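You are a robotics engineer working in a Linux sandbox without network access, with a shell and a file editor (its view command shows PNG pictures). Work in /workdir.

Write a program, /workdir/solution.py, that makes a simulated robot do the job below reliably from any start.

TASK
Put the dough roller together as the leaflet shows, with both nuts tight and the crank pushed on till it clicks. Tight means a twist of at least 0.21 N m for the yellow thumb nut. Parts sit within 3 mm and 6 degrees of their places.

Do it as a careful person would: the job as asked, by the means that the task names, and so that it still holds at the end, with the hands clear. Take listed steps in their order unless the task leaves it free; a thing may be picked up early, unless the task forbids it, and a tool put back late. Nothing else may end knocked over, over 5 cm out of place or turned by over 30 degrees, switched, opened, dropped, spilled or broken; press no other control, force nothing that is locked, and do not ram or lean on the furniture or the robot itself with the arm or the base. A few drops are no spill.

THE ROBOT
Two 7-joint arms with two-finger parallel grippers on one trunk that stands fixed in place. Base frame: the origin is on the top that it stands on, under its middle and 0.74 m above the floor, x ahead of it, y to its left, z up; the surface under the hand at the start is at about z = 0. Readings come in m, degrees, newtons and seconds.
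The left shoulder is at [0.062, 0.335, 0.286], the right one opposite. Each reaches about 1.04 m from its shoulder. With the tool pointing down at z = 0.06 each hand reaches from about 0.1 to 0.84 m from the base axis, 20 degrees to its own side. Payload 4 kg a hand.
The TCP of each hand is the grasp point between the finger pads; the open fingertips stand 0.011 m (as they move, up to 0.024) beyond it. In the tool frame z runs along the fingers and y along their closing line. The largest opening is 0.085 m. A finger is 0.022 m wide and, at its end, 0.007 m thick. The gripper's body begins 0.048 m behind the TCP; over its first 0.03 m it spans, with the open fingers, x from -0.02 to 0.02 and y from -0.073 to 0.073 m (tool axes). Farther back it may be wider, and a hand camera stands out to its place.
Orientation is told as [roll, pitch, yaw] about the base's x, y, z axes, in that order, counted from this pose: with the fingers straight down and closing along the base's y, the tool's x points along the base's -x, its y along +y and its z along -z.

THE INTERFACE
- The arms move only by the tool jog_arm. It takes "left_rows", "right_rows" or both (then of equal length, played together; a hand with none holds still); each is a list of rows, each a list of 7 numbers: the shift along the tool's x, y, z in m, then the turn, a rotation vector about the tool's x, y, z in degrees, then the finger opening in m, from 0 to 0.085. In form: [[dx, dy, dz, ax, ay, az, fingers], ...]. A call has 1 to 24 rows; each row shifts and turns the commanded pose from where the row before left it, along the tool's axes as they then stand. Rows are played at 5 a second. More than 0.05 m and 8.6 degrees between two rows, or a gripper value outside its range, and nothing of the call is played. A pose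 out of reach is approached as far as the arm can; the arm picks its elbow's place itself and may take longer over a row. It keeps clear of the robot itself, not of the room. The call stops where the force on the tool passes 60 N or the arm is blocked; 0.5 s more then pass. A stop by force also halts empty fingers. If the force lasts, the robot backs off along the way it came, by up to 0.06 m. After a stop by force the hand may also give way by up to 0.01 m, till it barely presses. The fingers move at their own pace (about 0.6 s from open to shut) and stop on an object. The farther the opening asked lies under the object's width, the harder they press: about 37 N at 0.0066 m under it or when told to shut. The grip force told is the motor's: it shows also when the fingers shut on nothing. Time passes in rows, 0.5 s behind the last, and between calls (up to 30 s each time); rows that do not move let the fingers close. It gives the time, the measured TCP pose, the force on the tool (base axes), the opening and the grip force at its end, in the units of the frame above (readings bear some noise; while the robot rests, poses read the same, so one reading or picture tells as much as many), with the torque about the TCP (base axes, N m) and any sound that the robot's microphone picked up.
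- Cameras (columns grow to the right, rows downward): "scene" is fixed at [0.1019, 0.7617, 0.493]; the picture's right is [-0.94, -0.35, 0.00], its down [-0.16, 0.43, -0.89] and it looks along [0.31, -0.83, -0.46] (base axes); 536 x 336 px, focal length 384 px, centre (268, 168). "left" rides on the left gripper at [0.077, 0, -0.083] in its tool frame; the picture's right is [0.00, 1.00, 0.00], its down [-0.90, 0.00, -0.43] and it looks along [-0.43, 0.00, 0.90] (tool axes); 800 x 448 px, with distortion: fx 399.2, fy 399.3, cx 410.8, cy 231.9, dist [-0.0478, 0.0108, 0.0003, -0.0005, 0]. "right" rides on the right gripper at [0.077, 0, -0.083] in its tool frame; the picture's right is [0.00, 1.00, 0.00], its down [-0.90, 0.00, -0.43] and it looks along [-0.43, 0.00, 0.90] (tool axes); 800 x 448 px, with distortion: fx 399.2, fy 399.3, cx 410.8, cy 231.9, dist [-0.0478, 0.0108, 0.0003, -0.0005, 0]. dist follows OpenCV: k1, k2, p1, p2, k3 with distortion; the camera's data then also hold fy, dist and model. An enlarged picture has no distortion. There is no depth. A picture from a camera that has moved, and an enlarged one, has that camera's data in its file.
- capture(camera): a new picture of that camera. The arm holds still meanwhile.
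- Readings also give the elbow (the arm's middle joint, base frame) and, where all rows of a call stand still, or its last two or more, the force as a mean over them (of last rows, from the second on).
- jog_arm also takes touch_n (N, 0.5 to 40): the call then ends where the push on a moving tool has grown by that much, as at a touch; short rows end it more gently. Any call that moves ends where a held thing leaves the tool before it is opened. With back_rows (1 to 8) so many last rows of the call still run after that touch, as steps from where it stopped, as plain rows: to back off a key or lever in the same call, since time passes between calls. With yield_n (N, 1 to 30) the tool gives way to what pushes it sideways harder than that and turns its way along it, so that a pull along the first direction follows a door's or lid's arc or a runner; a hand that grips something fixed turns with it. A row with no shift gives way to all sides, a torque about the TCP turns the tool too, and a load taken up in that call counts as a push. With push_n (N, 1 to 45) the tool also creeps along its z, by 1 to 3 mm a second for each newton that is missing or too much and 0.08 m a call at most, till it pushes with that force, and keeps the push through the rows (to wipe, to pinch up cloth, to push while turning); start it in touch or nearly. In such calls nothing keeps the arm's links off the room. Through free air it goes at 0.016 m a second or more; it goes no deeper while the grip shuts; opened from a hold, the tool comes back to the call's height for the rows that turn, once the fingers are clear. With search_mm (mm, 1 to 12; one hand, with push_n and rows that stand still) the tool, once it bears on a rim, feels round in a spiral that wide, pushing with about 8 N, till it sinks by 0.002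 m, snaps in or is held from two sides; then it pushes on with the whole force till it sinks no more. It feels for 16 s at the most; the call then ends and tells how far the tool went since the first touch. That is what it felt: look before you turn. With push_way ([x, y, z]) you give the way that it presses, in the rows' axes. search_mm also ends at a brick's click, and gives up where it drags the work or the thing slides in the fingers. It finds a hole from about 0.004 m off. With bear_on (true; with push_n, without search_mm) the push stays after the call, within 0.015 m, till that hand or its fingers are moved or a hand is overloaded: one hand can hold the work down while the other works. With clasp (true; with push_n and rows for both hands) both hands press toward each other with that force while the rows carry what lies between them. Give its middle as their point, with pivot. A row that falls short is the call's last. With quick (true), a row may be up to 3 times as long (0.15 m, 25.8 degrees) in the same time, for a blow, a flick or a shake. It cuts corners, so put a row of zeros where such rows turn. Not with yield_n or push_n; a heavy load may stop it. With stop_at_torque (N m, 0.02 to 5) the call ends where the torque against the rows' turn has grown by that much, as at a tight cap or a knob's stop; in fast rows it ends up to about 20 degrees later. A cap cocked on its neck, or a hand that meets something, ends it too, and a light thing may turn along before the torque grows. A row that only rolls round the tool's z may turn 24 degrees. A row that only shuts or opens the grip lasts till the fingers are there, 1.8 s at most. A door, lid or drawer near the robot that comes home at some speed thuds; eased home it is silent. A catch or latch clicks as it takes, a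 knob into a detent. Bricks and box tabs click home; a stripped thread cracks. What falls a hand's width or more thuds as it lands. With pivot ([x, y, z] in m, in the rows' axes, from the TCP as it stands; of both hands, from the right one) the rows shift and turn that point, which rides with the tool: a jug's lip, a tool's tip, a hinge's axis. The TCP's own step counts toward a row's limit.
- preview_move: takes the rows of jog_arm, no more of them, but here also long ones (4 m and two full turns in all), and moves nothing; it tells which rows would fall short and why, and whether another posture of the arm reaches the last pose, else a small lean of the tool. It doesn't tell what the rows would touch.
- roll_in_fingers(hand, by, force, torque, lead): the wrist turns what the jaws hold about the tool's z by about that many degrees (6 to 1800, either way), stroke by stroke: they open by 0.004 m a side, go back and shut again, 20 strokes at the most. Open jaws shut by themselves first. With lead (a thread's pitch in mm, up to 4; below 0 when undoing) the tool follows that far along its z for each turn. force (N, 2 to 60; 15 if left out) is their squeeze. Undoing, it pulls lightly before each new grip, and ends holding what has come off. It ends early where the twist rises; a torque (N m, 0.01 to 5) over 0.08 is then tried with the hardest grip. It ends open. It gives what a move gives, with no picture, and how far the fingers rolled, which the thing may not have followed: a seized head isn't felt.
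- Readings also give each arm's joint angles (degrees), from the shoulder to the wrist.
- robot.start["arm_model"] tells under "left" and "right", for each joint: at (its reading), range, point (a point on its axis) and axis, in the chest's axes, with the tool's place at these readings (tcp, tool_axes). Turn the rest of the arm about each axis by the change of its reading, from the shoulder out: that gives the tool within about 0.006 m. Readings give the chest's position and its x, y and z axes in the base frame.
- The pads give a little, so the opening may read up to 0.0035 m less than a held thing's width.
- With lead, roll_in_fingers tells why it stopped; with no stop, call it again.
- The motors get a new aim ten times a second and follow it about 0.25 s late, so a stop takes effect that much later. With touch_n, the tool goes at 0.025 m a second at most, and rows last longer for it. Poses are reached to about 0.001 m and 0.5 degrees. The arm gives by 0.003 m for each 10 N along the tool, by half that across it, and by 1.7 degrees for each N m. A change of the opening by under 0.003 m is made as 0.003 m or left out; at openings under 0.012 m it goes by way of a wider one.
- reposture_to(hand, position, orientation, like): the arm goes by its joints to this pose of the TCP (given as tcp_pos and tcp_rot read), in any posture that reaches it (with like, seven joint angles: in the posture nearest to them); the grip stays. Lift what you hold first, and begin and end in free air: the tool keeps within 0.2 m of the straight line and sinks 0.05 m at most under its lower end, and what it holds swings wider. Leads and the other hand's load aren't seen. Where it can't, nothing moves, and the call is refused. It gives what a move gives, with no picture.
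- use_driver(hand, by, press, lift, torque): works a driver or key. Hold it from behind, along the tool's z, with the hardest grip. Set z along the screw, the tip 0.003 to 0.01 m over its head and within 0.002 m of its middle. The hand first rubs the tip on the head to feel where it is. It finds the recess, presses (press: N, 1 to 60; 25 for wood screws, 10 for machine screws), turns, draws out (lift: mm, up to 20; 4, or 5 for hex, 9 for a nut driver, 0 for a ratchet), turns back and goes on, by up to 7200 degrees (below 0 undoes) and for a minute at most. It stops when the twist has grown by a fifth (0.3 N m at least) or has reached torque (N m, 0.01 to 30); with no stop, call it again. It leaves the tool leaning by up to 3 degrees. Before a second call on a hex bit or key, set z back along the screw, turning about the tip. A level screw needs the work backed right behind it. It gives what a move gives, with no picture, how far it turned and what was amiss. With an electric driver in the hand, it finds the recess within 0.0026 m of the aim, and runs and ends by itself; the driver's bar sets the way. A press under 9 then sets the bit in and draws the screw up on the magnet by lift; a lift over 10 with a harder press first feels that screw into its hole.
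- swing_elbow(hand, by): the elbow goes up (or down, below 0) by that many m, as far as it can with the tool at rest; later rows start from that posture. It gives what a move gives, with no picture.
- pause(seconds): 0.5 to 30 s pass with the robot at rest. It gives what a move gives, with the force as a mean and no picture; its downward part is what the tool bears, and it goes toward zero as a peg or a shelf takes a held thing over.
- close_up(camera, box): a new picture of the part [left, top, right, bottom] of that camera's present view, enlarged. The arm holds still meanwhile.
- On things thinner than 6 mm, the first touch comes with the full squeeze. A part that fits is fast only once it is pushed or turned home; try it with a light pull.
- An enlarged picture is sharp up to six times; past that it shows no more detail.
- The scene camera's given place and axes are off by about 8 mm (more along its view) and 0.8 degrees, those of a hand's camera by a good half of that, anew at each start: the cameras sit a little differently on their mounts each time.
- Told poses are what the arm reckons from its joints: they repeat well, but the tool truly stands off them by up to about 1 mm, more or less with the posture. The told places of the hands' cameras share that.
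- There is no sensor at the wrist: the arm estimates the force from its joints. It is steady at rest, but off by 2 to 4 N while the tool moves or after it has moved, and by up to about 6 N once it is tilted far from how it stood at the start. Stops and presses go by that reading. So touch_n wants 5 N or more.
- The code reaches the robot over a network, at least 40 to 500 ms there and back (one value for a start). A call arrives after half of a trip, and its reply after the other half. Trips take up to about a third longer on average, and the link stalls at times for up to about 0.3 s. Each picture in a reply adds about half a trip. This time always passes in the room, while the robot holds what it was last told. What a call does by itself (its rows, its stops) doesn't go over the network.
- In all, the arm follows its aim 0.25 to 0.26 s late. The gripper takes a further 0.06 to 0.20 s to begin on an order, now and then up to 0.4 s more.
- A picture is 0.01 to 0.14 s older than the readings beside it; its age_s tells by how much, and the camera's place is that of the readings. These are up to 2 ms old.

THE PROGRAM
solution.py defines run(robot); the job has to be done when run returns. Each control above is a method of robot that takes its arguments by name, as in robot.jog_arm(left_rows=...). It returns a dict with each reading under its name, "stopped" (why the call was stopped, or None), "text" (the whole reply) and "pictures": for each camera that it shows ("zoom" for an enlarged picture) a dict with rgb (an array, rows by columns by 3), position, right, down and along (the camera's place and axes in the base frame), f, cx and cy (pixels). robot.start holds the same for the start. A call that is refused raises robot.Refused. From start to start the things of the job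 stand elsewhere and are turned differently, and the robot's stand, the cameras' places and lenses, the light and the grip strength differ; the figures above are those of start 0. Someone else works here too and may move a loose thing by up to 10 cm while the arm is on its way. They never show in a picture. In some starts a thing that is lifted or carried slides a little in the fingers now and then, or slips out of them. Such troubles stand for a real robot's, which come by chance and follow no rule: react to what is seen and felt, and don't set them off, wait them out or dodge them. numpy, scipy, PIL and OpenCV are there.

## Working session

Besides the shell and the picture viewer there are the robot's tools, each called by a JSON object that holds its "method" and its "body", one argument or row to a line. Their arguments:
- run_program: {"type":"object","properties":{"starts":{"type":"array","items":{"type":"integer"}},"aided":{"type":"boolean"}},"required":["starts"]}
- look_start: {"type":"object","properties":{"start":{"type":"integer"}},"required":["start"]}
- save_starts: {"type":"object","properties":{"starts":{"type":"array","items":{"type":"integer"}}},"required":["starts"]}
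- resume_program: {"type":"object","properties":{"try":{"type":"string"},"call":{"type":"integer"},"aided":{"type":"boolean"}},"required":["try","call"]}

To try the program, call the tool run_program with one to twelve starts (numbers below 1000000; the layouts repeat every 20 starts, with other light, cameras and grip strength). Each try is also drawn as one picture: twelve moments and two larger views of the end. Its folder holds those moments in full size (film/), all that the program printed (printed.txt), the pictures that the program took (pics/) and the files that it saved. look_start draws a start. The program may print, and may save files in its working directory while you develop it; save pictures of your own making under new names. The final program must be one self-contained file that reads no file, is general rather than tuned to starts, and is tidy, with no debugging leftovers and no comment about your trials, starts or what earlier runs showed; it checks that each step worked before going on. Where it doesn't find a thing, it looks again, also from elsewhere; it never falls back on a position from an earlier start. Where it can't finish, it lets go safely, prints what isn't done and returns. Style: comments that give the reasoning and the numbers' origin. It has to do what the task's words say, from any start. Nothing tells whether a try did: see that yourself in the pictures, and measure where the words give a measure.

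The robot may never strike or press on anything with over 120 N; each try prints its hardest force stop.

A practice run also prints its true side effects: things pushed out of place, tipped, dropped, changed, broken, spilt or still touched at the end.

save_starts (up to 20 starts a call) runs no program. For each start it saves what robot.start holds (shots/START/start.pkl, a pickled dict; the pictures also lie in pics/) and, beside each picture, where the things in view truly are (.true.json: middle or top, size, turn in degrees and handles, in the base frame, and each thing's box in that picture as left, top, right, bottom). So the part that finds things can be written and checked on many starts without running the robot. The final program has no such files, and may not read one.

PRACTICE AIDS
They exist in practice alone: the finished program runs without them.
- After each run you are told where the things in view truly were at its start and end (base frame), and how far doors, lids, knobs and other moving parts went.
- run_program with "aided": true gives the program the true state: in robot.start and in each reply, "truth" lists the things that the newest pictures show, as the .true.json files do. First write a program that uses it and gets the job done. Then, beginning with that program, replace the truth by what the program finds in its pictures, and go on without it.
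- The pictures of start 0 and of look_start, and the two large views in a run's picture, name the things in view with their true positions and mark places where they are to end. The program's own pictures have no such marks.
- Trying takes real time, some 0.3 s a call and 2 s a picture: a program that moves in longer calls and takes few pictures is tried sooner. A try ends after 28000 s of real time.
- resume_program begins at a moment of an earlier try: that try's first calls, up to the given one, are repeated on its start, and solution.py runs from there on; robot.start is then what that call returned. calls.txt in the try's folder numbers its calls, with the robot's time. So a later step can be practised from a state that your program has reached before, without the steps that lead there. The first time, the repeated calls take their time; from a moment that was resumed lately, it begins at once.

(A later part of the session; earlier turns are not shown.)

View /workdir/tmp/lay.png

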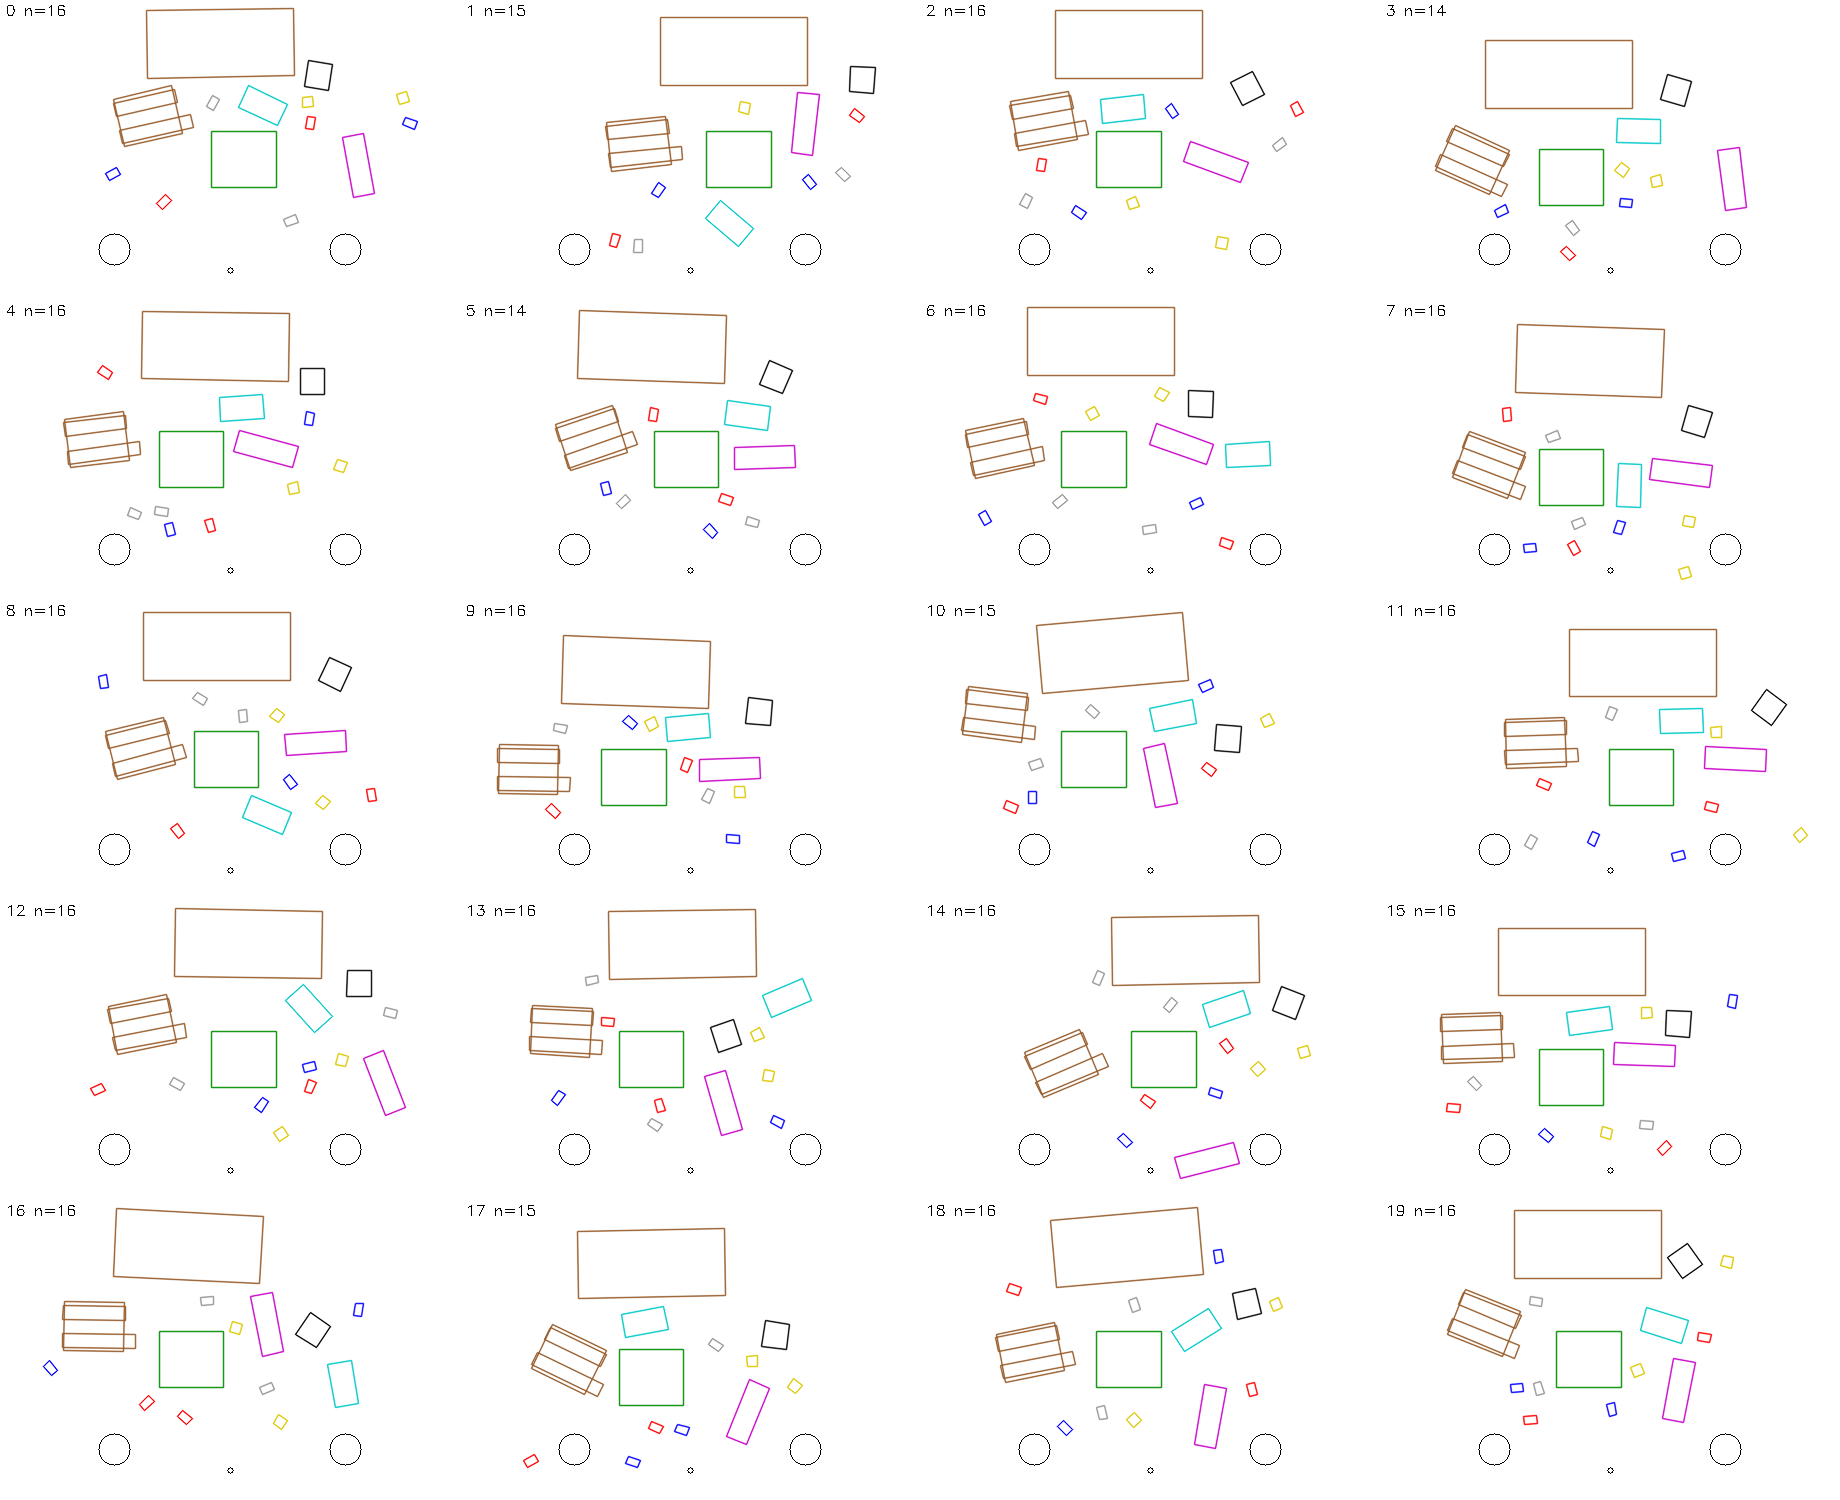

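```bash
cd /workdir; cat > tmp/base.py <<'E'
import numpy as np, cv2, pickle
from scipy.spatial.transform import Rotation as Rot
R0=np.diag([-1.,1.,-1.])
def rpy2R(r): return Rot.from_euler('xyz',r,degrees=True).as_matrix()@R0
def R2rpy(R): return Rot.from_matrix(R@R0).as_euler('xyz',degrees=True)
class Bot:
    def __init__(s,robot):
        s.r=robot; s.last=robot.start; s.n=0
        s.g={h:min(.085,robot.start[h+'_grip_width']) for h in('left','right')}
    def pose(s,h): return np.array(s.last[h+'_tcp_pos']),rpy2R(s.last[h+'_tcp_rot'])
    def rows(s,h,p,R,g=None,step=.04,astep=8):
        p0,Ra=s.pose(h); g=s.g[h] if g is None else g
        rv=Rot.from_matrix(Ra.T@R).as_rotvec(degrees=True)
        n=max(1,int(np.ceil(max(np.linalg.norm(p-p0)/step,np.linalg.norm(rv)/astep))))
        rows=[];Rc=Ra
        for i in range(n):
            rows.append([*map(float,Rc.T@(p-p0)/n),*map(float,rv/n),g]); Rc=Rc@Rot.from_rotvec(rv/n,degrees=True).as_matrix()
        return rows
    def go(s,h,p,rpy=None,g=None,step=.04,astep=8,R=None,**k):
        R=rpy2R(rpy) if R is None else R
        rows=s.rows(h,np.array(p,float),R,g,step,astep)
        if g is not None: s.g[h]=g
        for i in range(0,len(rows),24):
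            s.last=s.r.jog_arm(**{h+'_rows':rows[i:i+24]},**k)
            if s.last['stopped']: print('STOP',s.last['stopped']);break
        print(h,'->',np.round(p,4),np.round(R2rpy(R),1),'got',s.last[h+'_tcp_pos'],s.last[h+'_tcp_rot'],s.last[h+'_contact_force'],s.last[h+'_grip_width'],'t',s.last['time'])
        return s.last
    def snap(s,h,name,box=None):
        if box is None: r=s.r.capture(camera=h); pic=r['pictures'][h]
        else: r=s.r.close_up(camera=h,box=box); pic=r['pictures']['zoom']
        pickle.dump(r,open(name+'.pkl','wb'))
        cv2.imwrite(name+'.png',pic['rgb'][:,:,::-1])
        return r
E
cat tmp/base.py > solution.py; cat >> solution.py <<'E'
def run(robot):
    b=Bot(robot)
    r=b.go('left',[0.40,0.027,0.27],[0,-38,0])
    print(r['text']); print(r.keys(), r['pictures'].keys())
    r=b.snap('left','leaf'); print(r['text'])
    for i in range(3):
        for j in range(3):
            r=b.snap('left',f'leaf_{i}{j}',[150+j*170,20+i*130,150+j*170+200,20+i*130+150])
    print(r['text'],{k:v for k,v in r['pictures']['zoom'].items() if k!='rgb'},r['pictures']['zoom']['rgb'].shape)
E
```

```text
(no output)
```

{"method": "run_program", "body": {
  "starts": [0],
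  "aided": true
}}

```text
start 0: the program ran to its end; ended at 3 s after 11 calls; force stops 0; side effects: none; picture: runs/002_start0/film.png
truly, at the start (base frame, m): white bearing block middle [0.478, 0.048, 0.013], turned 60.0 degrees; white bearing block middle [0.141, -0.175, 0.013], turned 20.0 degrees; red bearing block middle [0.195, 0.188, 0.021], turned -136.0 degrees; red bearing block middle [0.42, -0.23, 0.021], turned -102.0 degrees; blue bearing block middle [0.274, 0.334, 0.015], turned 27.0 degrees; blue bearing block middle [0.419, -0.515, 0.015], turned 158.0 degrees; steel roller middle [0.403, 0.21, 0.034], turned 13.0 degrees; wooden roller middle [0.478, 0.242, 0.034], turned 13.0 degrees; top plate middle [0.298, -0.367, 0.015], turned 10.0 degrees; feed table middle [0.469, -0.094, 0.013], turned -115.0 degrees; crank middle [0.556, -0.252, 0.012], turned -9.0 degrees; yellow thumb nut middle [0.491, -0.495, 0.009], turned 108.0 degrees; yellow thumb nut middle [0.48, -0.222, 0.009], turned -86.0 degrees; dough roller frame middle [0.315, -0.04, 0.084], turned -90.0 degrees; roller rest middle [0.439, 0.233, 0.018], turned -77.0 degrees; leaflet middle [0.648, 0.027, 0.133], turned -89.0 degrees
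truly, at the end (base frame, m): white bearing block middle [0.478, 0.048, 0.013], turned 60.0 degrees; red bearing block middle [0.195, 0.188, 0.021], turned -136.0 degrees; red bearing block middle [0.42, -0.23, 0.021], turned -102.0 degrees; blue bearing block middle [0.274, 0.334, 0.015], turned 27.0 degrees; blue bearing block middle [0.419, -0.515, 0.015], turned 158.0 degrees; steel roller middle [0.403, 0.21, 0.034], turned 13.0 degrees; wooden roller middle [0.478, 0.242, 0.034], turned 13.0 degrees; top plate middle [0.298, -0.367, 0.015], turned 10.0 degrees; feed table middle [0.469, -0.094, 0.013], turned -115.0 degrees; crank middle [0.556, -0.252, 0.012], turned -9.0 degrees; yellow thumb nut middle [0.491, -0.495, 0.009], turned 108.0 degrees; yellow thumb nut middle [0.48, -0.222, 0.009], turned -86.0 degrees; dough roller frame middle [0.315, -0.04, 0.084], turned -90.0 degrees; leaflet middle [0.648, 0.027, 0.133], turned -89.0 degrees; roller rest middle [0.439, 0.233, 0.018], turned -77.0 degrees
left -> [0.4   0.027 0.27 ] [  0. -38.   0.] got [0.4004, 0.0268, 0.2702] [0.2, -37.9, -0.3] [1.8, -0.9, 1.0] 0.0852 t 1.7
time: 1.7
left_tcp_pos: [0.4004, 0.0268, 0.2702]
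left_tcp_rot: [0.2, -37.9, -0.3]
left_contact_force: [1.8, -0.9, 1.0]
left_moment: [0.22, 0.53, -0.1]
left_grip_width: 0.0852
left_grip_force: 0.0
left_joint angles: [54.5, 11.9, -10.5, 114.0, 51.1, 48.7, 82.5]
left_elbow: [0.114, 0.264, 0.698]
right_tcp_pos: [0.4663, -0.2788, 0.3609]
right_tcp_rot: [0.1, 0.0, -0.1]
right_contact_force: [-0.2, 0.0, 0.1]
right_moment: [0.01, -0.02, -0.01]
right_grip_width: 0.0852
right_grip_force: 0.1
right_joint angles: [-36.4, 26.1, -69.3, 79.9, 24.2, 90.2, 149.3]
right_elbow: [0.1991, -0.4441, 0.6659]
left joints allow a turn about the tool's z of: [100.0, -340.0]
chest position: [0.0001, 0.0, 0.2859]
chest axes: [[1.0, 0.0, 0.0], [0.0, 1.0, 0.0], [0.0, 0.0, 1.0]]
dict_keys(['stopped', 'text', 'time', 'left_tcp_pos', 'left_tcp_rot', 'left_contact_force', 'left_moment', 'left_grip_width', 'left_grip_force', 'left_joint angles', 'left_elbow', 'right_tcp_pos', 'right_tcp_rot', 'right_contact_force', 'right_moment', 'right_grip_width', 'right_grip_force', 'right_joint angles', 'right_elbow', "left joints allow a turn about the tool's z of", 'chest position', 'chest axes', 'truth', 'pictures']) dict_keys([])
taken
2.87 times; it has an f, cx and cy of its own {'position': array([0.2883, 0.0274, 0.2882]), 'right': array([0.0028, 1.    , 0.0024]), 'down': array([ 0.4485, -0.0034,  0.8938]), 'along': array([ 0.8938, -0.0013, -0.4485]), 'f': 1145.4, 'cx': -127.7, 'cy': -138.3, 'age_s': 0.091} (448, 800, 3)
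```

```bash
cd /workdir; ls runs/002_start0 runs/002_start0/*/; cat runs/002_start0/calls.txt
```

```text
runs/002_start0:
calls.txt
film
film.png
leaf.pkl
leaf.png
leaf_00.pkl
leaf_00.png
leaf_01.pkl
leaf_01.png
leaf_02.pkl
leaf_02.png
leaf_10.pkl
leaf_10.png
leaf_11.pkl
leaf_11.png
leaf_12.pkl
leaf_12.png
leaf_20.pkl
leaf_20.png
leaf_21.pkl
leaf_21.png
leaf_22.pkl
leaf_22.png
pics
printed.txt
solution.py

runs/002_start0/film/:
00_0s.png
01_0s.png
02_0s.png
03_0s.png
04_0s.png
05_0s.png
06_3s.png
07_3s.png
08_3s.png
09_3s.png
10_3s.png
11_3s.png

runs/002_start0/pics/:
000_left.json
000_left.png
000_right.json
000_right.png
000_scene.json
000_scene.png
002_left.json
002_left.png
003_zoom.json
003_zoom.png
004_zoom.json
004_zoom.png
005_zoom.json
005_zoom.png
006_zoom.json
006_zoom.png
007_zoom.json
007_zoom.png
008_zoom.json
008_zoom.png
009_zoom.json
009_zoom.png
010_zoom.json
010_zoom.png
011_zoom.json
011_zoom.png
1 1.7 s jog_arm
2 1.8 s capture
3 2.0 s close_up
4 2.2 s close_up
5 2.3 s close_up
6 2.5 s close_up
7 2.7 s close_up
8 2.9 s close_up
9 3.0 s close_up
10 3.2 s close_up
11 3.4 s close_up
```

View /workdir/runs/002_start0/leaf.png

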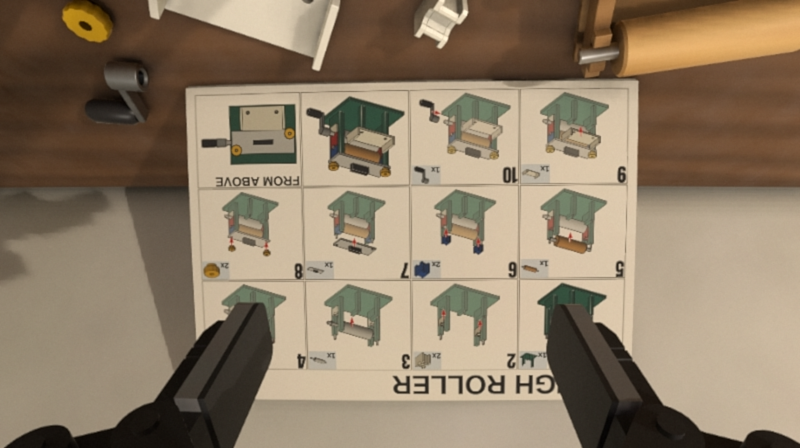

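```bash
cd /workdir; cat tmp/base.py > solution.py; cat >> solution.py <<'E'
def run(robot):
    b=Bot(robot)
    r=b.go('left',[0.37,0.027,0.33],[0,-38,0])
    r=b.snap('left','leaf')
    pic=r['pictures']['left']
    # panel centres from the earlier picture, on the leaflet plane
    p0=np.array([0.2883,0.0274,0.2882]);Rc=np.array([[0.0028,1,0.0024],[0.4485,-0.0034,0.8938],[0.8938,-0.0013,-0.4485]])
    k=0
    for v in (325,232,140):
        for u in (575,466,357,249):
            d=Rc.T@np.array([(u-410.8)/399.2,(v-231.9)/399.3,1]); P=p0+d*0.362
            c=np.array([pic['right'],pic['down'],pic['along']])@(P-pic['position'])
            x=410.8+399.2*c[0]/c[2];y=231.9+399.2*c[1]/c[2]
            k+=1
            b.snap('left',f'p{k:02d}',[int(x-60),int(y-45),int(x+60),int(y+45)])
E
```

```text
(no output)
```

{"method": "run_program", "body": {
  "starts": [0]
}}

```text
start 0: the program ran to its end; ended at 4 s after 14 calls; force stops 0; side effects: none; picture: runs/003_start0/film.png
truly, at the start (base frame, m): white bearing block middle [0.478, 0.048, 0.013], turned 60.0 degrees; white bearing block middle [0.141, -0.175, 0.013], turned 20.0 degrees; red bearing block middle [0.195, 0.188, 0.021], turned -136.0 degrees; red bearing block middle [0.42, -0.23, 0.021], turned -102.0 degrees; blue bearing block middle [0.274, 0.334, 0.015], turned 27.0 degrees; blue bearing block middle [0.419, -0.515, 0.015], turned 158.0 degrees; steel roller middle [0.403, 0.21, 0.034], turned 13.0 degrees; wooden roller middle [0.478, 0.242, 0.034], turned 13.0 degrees; top plate middle [0.298, -0.367, 0.015], turned 10.0 degrees; feed table middle [0.469, -0.094, 0.013], turned -115.0 degrees; crank middle [0.556, -0.252, 0.012], turned -9.0 degrees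; yellow thumb nut middle [0.491, -0.495, 0.009], turned 108.0 degrees; yellow thumb nut middle [0.48, -0.222, 0.009], turned -86.0 degrees; dough roller frame middle [0.315, -0.04, 0.084], turned -90.0 degrees; roller rest middle [0.439, 0.233, 0.018], turned -77.0 degrees; leaflet middle [0.648, 0.027, 0.133], turned -89.0 degrees
truly, at the end (base frame, m): white bearing block middle [0.478, 0.048, 0.013], turned 60.0 degrees; red bearing block middle [0.195, 0.188, 0.021], turned -136.0 degrees; red bearing block middle [0.42, -0.23, 0.021], turned -102.0 degrees; blue bearing block middle [0.274, 0.334, 0.015], turned 27.0 degrees; blue bearing block middle [0.419, -0.515, 0.015], turned 158.0 degrees; steel roller middle [0.403, 0.21, 0.034], turned 13.0 degrees; wooden roller middle [0.478, 0.242, 0.034], turned 13.0 degrees; top plate middle [0.298, -0.367, 0.015], turned 10.0 degrees; feed table middle [0.469, -0.094, 0.013], turned -115.0 degrees; crank middle [0.556, -0.252, 0.012], turned -9.0 degrees; yellow thumb nut middle [0.491, -0.495, 0.009], turned 108.0 degrees; yellow thumb nut middle [0.48, -0.222, 0.009], turned -86.0 degrees; dough roller frame middle [0.315, -0.04, 0.084], turned -90.0 degrees; leaflet middle [0.648, 0.027, 0.133], turned -89.0 degrees; roller rest middle [0.439, 0.233, 0.018], turned -77.0 degrees
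left -> [0.37  0.027 0.33 ] [  0. -38.   0.] got [0.3702, 0.0272, 0.3295] [0.0, -37.7, 0.2] [1.9, -1.1, 0.8] 0.0852 t 1.6
```

```bash
cd /workdir; python3 -c "
import cv2,numpy as np
ims=[cv2.imread(f'runs/003_start0/p{k:02d}.png')[::-1,::-1][:,90:710] for k in range(1,13)]
cv2.imwrite('tmp/a.png',np.vstack([np.hstack(ims[i*3:i*3+3]) for i in range(2)]))
cv2.imwrite('tmp/b.png',np.vstack([np.hstack(ims[6+i*3:6+i*3+3]) for i in range(2)]))
"
```

```text
(no output)
```

View /workdir/tmp/a.png

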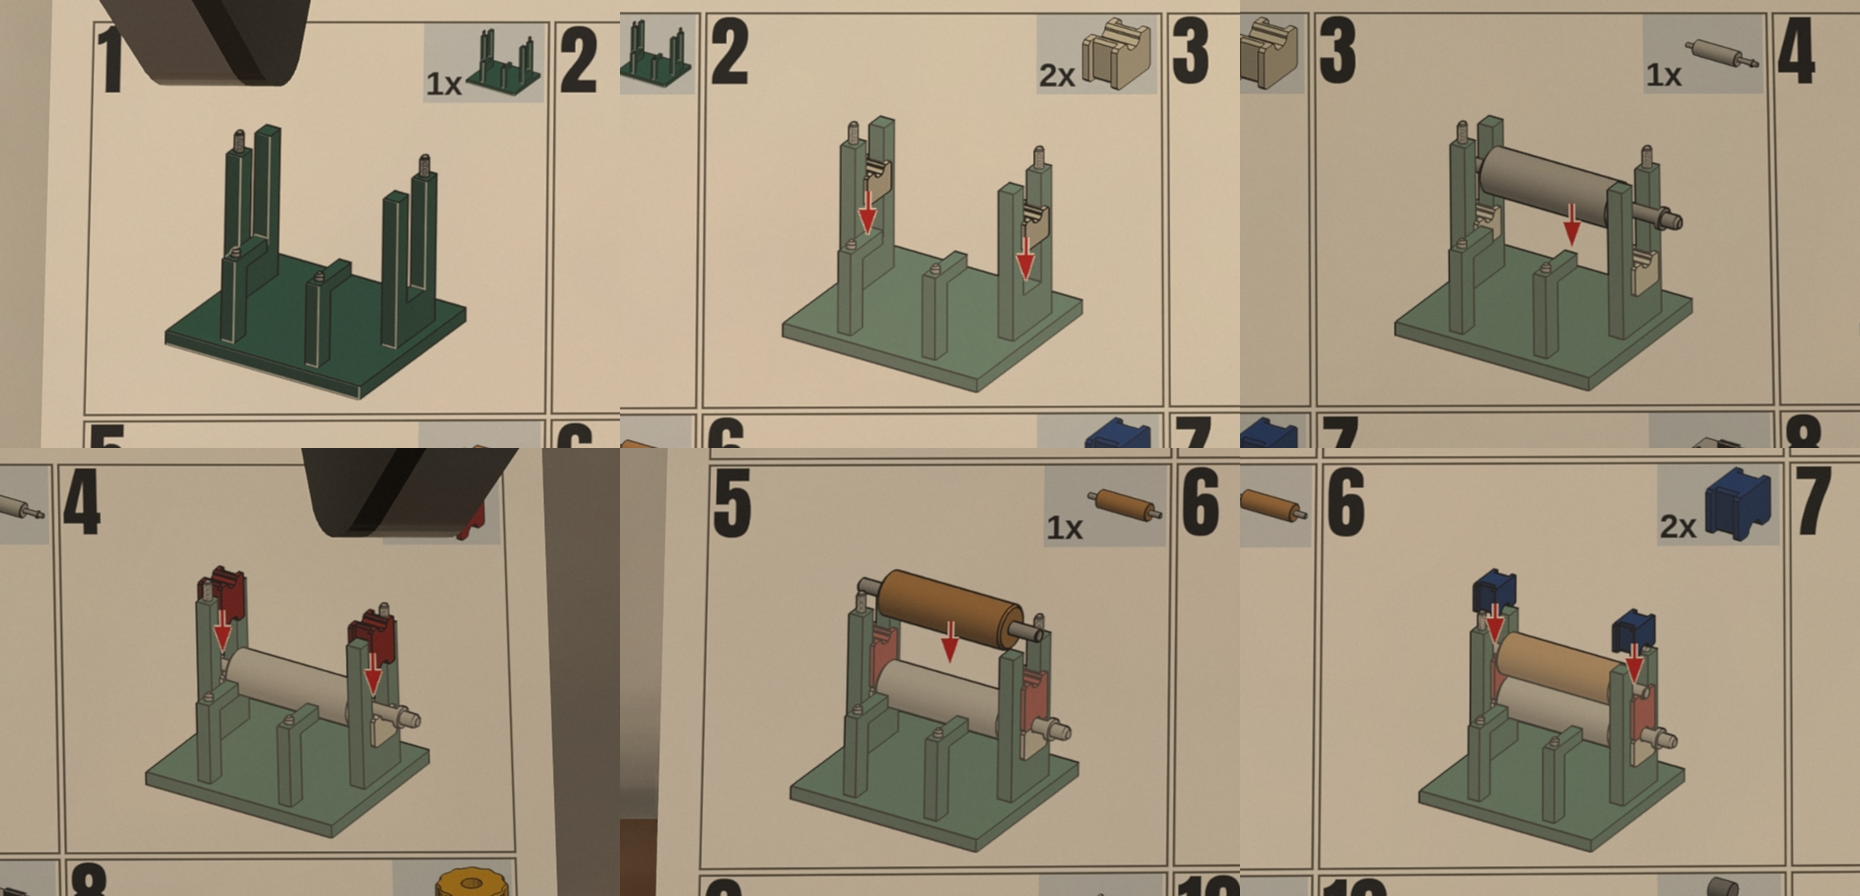

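View /workdir/tmp/b.png

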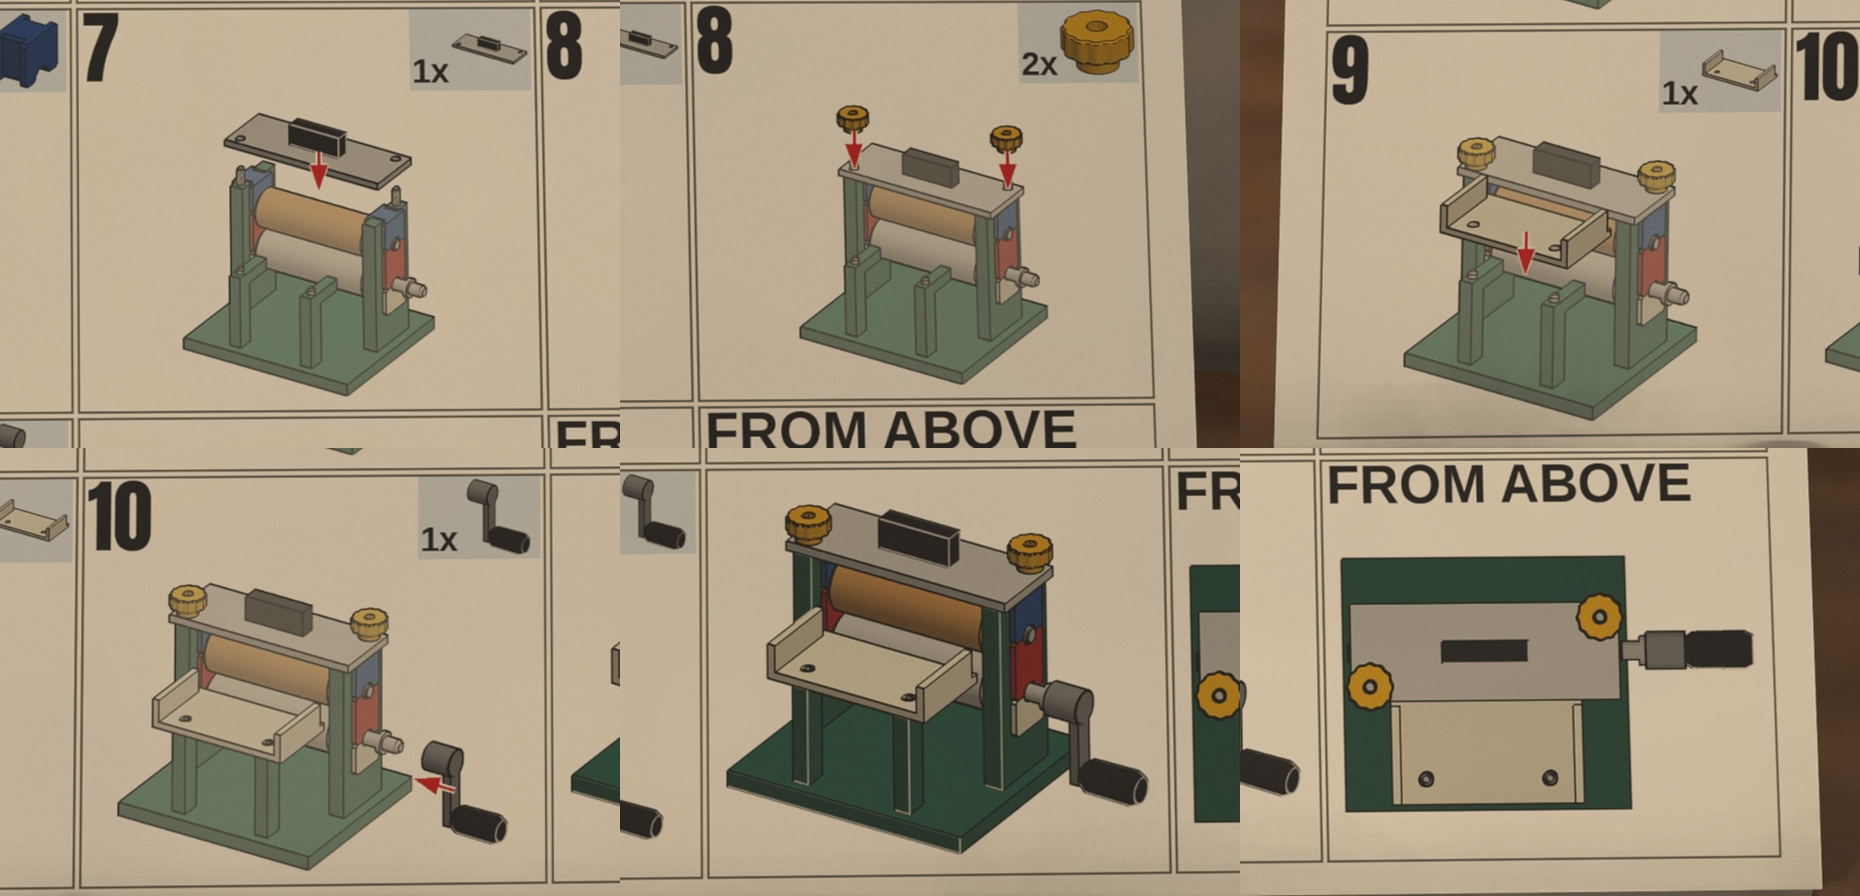

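```bash
cd /workdir; cat >> tmp/base.py <<'E'
CAMP=np.array([0.077,0,-0.083]); CAMR=np.array([[0,1,0],[-0.9022,0,-0.4313],[-0.4313,0,0.9022]])
def lookpose(target,dist,az,el):
    """camera at dist from target, looking along azimuth az, el degrees downward"""
    R=rpy2R([0,-(64.45-el),az])
    al=R@CAMR[2]
    return np.array(target)-al*dist-R@CAMP,R
def proj(pic,P):
    c=np.array([pic['right'],pic['down'],pic['along']])@(np.array(P)-pic['position'])
    return pic['cx']+pic['f']*c[0]/c[2],pic['cy']+pic['f']*c[1]/c[2],c[2]
def zoom(b,h,name,P,half):
    p,R=b.pose(h); c=CAMR@(R.T@(np.array(P)-p)-CAMP)
    x=410.8+399.2*c[0]/c[2];y=231.9+399.2*c[1]/c[2]; w=399*half/c[2]
    return b.snap(h,name,[max(0,int(x-w*1.78)),max(0,int(y-w)),min(800,int(x+w*1.78)),min(448,int(y+w))])
E
cat tmp/base.py > solution.py; cat >> solution.py <<'E'
def run(robot):
    b=Bot(robot)
    F=np.array([0.315,-0.04,0.0])
    b.go('right',[0.35,-0.42,0.36],[0,0,0])
    views=[('top',F+[0,0,.1],.33,0,90),('fr',F+[0,0,.1],.30,0,55),('le',F+[0,0,.1],.33,-90,35),('le2',F+[0,0,.1],.33,-45,45)]
    for n,T,d,az,el in views:
        p,R=lookpose(T,d,az,el); b.go('left',p,R=R); b.snap('left','f_'+n)
        for k,(P,hf) in enumerate([(F+[0.025,0.072,.15],.035),(F+[0.025,-0.072,.15],.035),(F+[-0.045,0.0,.08],.045),(F+[0.025,0.072,.05],.05),(F+[0.025,-0.072,.05],.05)]):
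            try: zoom(b,'left',f'f_{n}{k}',P,hf)
            except robot.Refused as e: print(e)
    b.go('left',[0.35,0.25,0.35],[0,0,0])
    for n,T in [('red',[0.195,0.188,0.021]),('blue',[0.274,0.334,0.015]),('white',[0.478,0.048,0.013]),('rest',[0.439,0.233,0.03])]:
        for az,el in [(0,90),(-63,45),(27,45)] if n!='white' else [(0,90),(-30,60),(-90,60)]:
            p,R=lookpose(T,.26 if n!='white' else .3,az,el); b.go('left',p,R=R)
            zoom(b,'left',f'{n}_{az}_{el}',T,.035 if n!='rest' else .09)
    b.go('left',[0.35,0.33,0.35],[0,0,0])
    for n,T,hf in [('plate',[0.298,-0.367,0.015],.09),('nut',[0.48,-0.222,0.009],.03),('crank',[0.556,-0.252,0.012],.055),('feed',[0.469,-0.094,0.013],.07)]:
        for az,el in [(0,90),(0,55),(80,45)] if n!='feed' else [(0,90),(30,60),(80,50)]:
            p,R=lookpose(T,.26 if n!='feed' else .32,az,el); b.go('right',p,R=R)
            zoom(b,'right',f'{n}_{az}_{el}',T,hf)
E
```

```text
(no output)
```

{"method": "run_program", "body": {
  "starts": [0],
  "aided": true
}}

```text
start 0: the program ran to its end; ended at 82 s after 79 calls; force stops 0; side effects: none; picture: runs/004_start0/film.png
truly, at the start (base frame, m): white bearing block middle [0.478, 0.048, 0.013], turned 60.0 degrees; white bearing block middle [0.141, -0.175, 0.013], turned 20.0 degrees; red bearing block middle [0.195, 0.188, 0.021], turned -136.0 degrees; red bearing block middle [0.42, -0.23, 0.021], turned -102.0 degrees; blue bearing block middle [0.274, 0.334, 0.015], turned 27.0 degrees; blue bearing block middle [0.419, -0.515, 0.015], turned 158.0 degrees; steel roller middle [0.403, 0.21, 0.034], turned 13.0 degrees; wooden roller middle [0.478, 0.242, 0.034], turned 13.0 degrees; top plate middle [0.298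, -0.367, 0.015], turned 10.0 degrees; feed table middle [0.469, -0.094, 0.013], turned -115.0 degrees; crank middle [0.556, -0.252, 0.012], turned -9.0 degrees; yellow thumb nut middle [0.491, -0.495, 0.009], turned 108.0 degrees; yellow thumb nut middle [0.48, -0.222, 0.009], turned -86.0 degrees; dough roller frame middle [0.315, -0.04, 0.084], turned -90.0 degrees; roller rest middle [0.439, 0.233, 0.018], turned -77.0 degrees; leaflet middle [0.648, 0.027, 0.133], turned -89.0 degrees
truly, at the end (base frame, m): white bearing block middle [0.478, 0.048, 0.013], turned 60.0 degrees; white bearing block middle [0.141, -0.175, 0.013], turned 20.0 degrees; red bearing block middle [0.195, 0.188, 0.021], turned -136.0 degrees; red bearing block middle [0.42, -0.23, 0.021], turned -102.0 degrees; blue bearing block middle [0.274, 0.334, 0.015], turned 27.0 degrees; blue bearing block middle [0.419, -0.515, 0.015], turned 158.0 degrees; steel roller middle [0.403, 0.21, 0.034], turned 13.0 degrees; wooden roller middle [0.478, 0.242, 0.034], turned 13.0 degrees; top plate middle [0.298, -0.367, 0.015], turned 10.0 degrees; feed table middle [0.469, -0.094, 0.013], turned -115.0 degrees; crank middle [0.556, -0.252, 0.012], turned -9.0 degrees; yellow thumb nut middle [0.491, -0.495, 0.009], turned 108.0 degrees; yellow thumb nut middle [0.48, -0.222, 0.009], turned -86.0 degrees; dough roller frame middle [0.315, -0.04, 0.084], turned -90.0 degrees; leaflet middle [0.648, 0.027, 0.133], turned -89.0 degrees; roller rest middle [0.439, 0.233, 0.018], turned -77.0 degrees
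25.4, 0.3] [1.3, 0.3, 0.1] 0.0852 t 42.4
left -> [0.401  0.3075 0.1612] [  0.  -19.4 -63. ] got [0.4013, 0.3078, 0.1614] [0.2, -19.5, -63.3] [1.6, -1.2, 0.3] 0.0852 t 45.2
left -> [0.3645 0.195  0.1612] [ -0.  -19.4  27. ] got [0.3648, 0.1955, 0.1613] [0.2, -19.5, 27.0] [1.5, 0.1, 0.6] 0.0852 t 48.4
left -> [0.35 0.33 0.35] [0. 0. 0.] got [0.3504, 0.3303, 0.3497] [-0.3, 0.1, 0.1] [1.6, -0.7, 0.0] 0.0852 t 50.7
right -> [ 0.3317 -0.367   0.1669] [ 0.  25.5  0. ] got [0.3307, -0.3672, 0.1661] [-0.2, 25.9, 0.0] [0.1, -0.9, 0.6] 0.0852 t 52.5
right -> [ 0.2385 -0.367   0.1587] [ 0.  -9.4  0. ] got [0.2443, -0.3676, 0.1599] [-0.3, -7.4, 0.1] [0.2, -2.3, 0.3] 0.0852 t 54.3
STOP stopped in row 5 (right hand): the arm was blocked (upper arm on something outside); the commanded pose is now the measured one
right -> [ 0.2835 -0.4493  0.1462] [  0.  -19.4  80. ] got [0.2571, -0.3959, 0.1569] [1.6, -10.9, 25.1] [-0.6, -0.7, 0.7] 0.0852 t 57.0
right -> [ 0.5137 -0.222   0.1609] [ 0.  25.5  0. ] got [0.5146, -0.2227, 0.1618] [-0.2, 25.3, 0.1] [0.2, 0.6, 0.4] 0.0852 t 60.4
right -> [ 0.4205 -0.222   0.1527] [ 0.  -9.4  0. ] got [0.4195, -0.2221, 0.1532] [0.2, -9.1, -0.2] [1.4, -2.1, 1.5] 0.0852 t 62.3
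STOP stopped in row 9 (right hand): the arm was blocked (upper arm on something outside); the commanded pose is now the measured one
right -> [ 0.4655 -0.3043  0.1402] [  0.  -19.4  80. ] got [0.4531, -0.2714, 0.1464] [0.9, -16.5, 58.1] [0.1, -2.0, 0.6] 0.0852 t 65.8
STOP stopped in row 9 (right hand): the arm was blocked (forearm on something outside); the commanded pose is now the measured one
right -> [ 0.5897 -0.252   0.1639] [ 0.  25.5  0. ] got [0.5664, -0.2552, 0.1655] [1.6, 23.4, 4.7] [-0.3, -2.0, -0.2] 0.0852 t 69.4
right -> [ 0.4965 -0.252   0.1557] [ 0.  -9.4  0. ] got [0.4961, -0.2511, 0.1548] [0.1, -9.4, 0.2] [0.2, -0.2, 1.7] 0.0852 t 71.9
STOP stopped in row 8 (right hand): the arm was blocked; the commanded pose is now the measured one
right -> [ 0.5415 -0.3343  0.1432] [  0.  -19.4  80. ] got [0.5241, -0.3051, 0.1488] [1.5, -16.1, 52.4] [-0.4, -1.7, 1.3] 0.0852 t 74.7
right -> [ 0.5027 -0.094   0.2249] [ 0.  25.5  0. ] got [0.5029, -0.0927, 0.2253] [0.0, 25.5, -0.3] [2.4, -2.0, 1.1] 0.0852 t 77.2
right -> [ 0.4025 -0.1324  0.2133] [ 0.  -4.5 30. ] got [0.4022, -0.1334, 0.2129] [0.1, -4.7, 30.5] [0.4, -2.8, -2.3] 0.0852 t 79.2
right -> [ 0.4498 -0.2027  0.197 ] [  0.  -14.4  80. ] got [0.45, -0.2033, 0.1971] [0.4, -14.4, 79.5] [-0.8, -1.3, 1.1] 0.0852 t 81.6
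```

```bash
cd /workdir; cat > tmp/m.py <<'E'
import sys,cv2,numpy as np
# montage: out cols files...
out=sys.argv[1];c=int(sys.argv[2]);fs=sys.argv[3:]
ims=[cv2.imread(f) for f in fs]
H=max(i.shape[0] for i in ims);W=max(i.shape[1] for i in ims)
o=[]
for f,i in zip(fs,ims):
    b=np.zeros((H,W,3),np.uint8);b[:i.shape[0],:i.shape[1]]=i
    cv2.putText(b,f.split('/')[-1],(3,14),0,.5,(0,255,255));o.append(b)
while len(o)%c:o.append(np.zeros((H,W,3),np.uint8))
m=np.vstack([np.hstack(o[i:i+c]) for i in range(0,len(o),c)])
if m.shape[1]>1900: m=cv2.resize(m,None,fx=1900/m.shape[1],fy=1900/m.shape[1],interpolation=cv2.INTER_AREA)
cv2.imwrite(out,m)
E
R=runs/004_start0; python3 tmp/m.py tmp/a.png 2 $R/f_top.png $R/f_fr.png $R/f_le.png $R/f_le2.png $R/f_top0.png $R/f_top1.png; python3 tmp/m.py tmp/b.png 2 $R/f_le0.png $R/f_le3.png $R/f_le20.png $R/f_le22.png $R/f_fr1.png $R/f_le24.png
```

```text
(no output)
```

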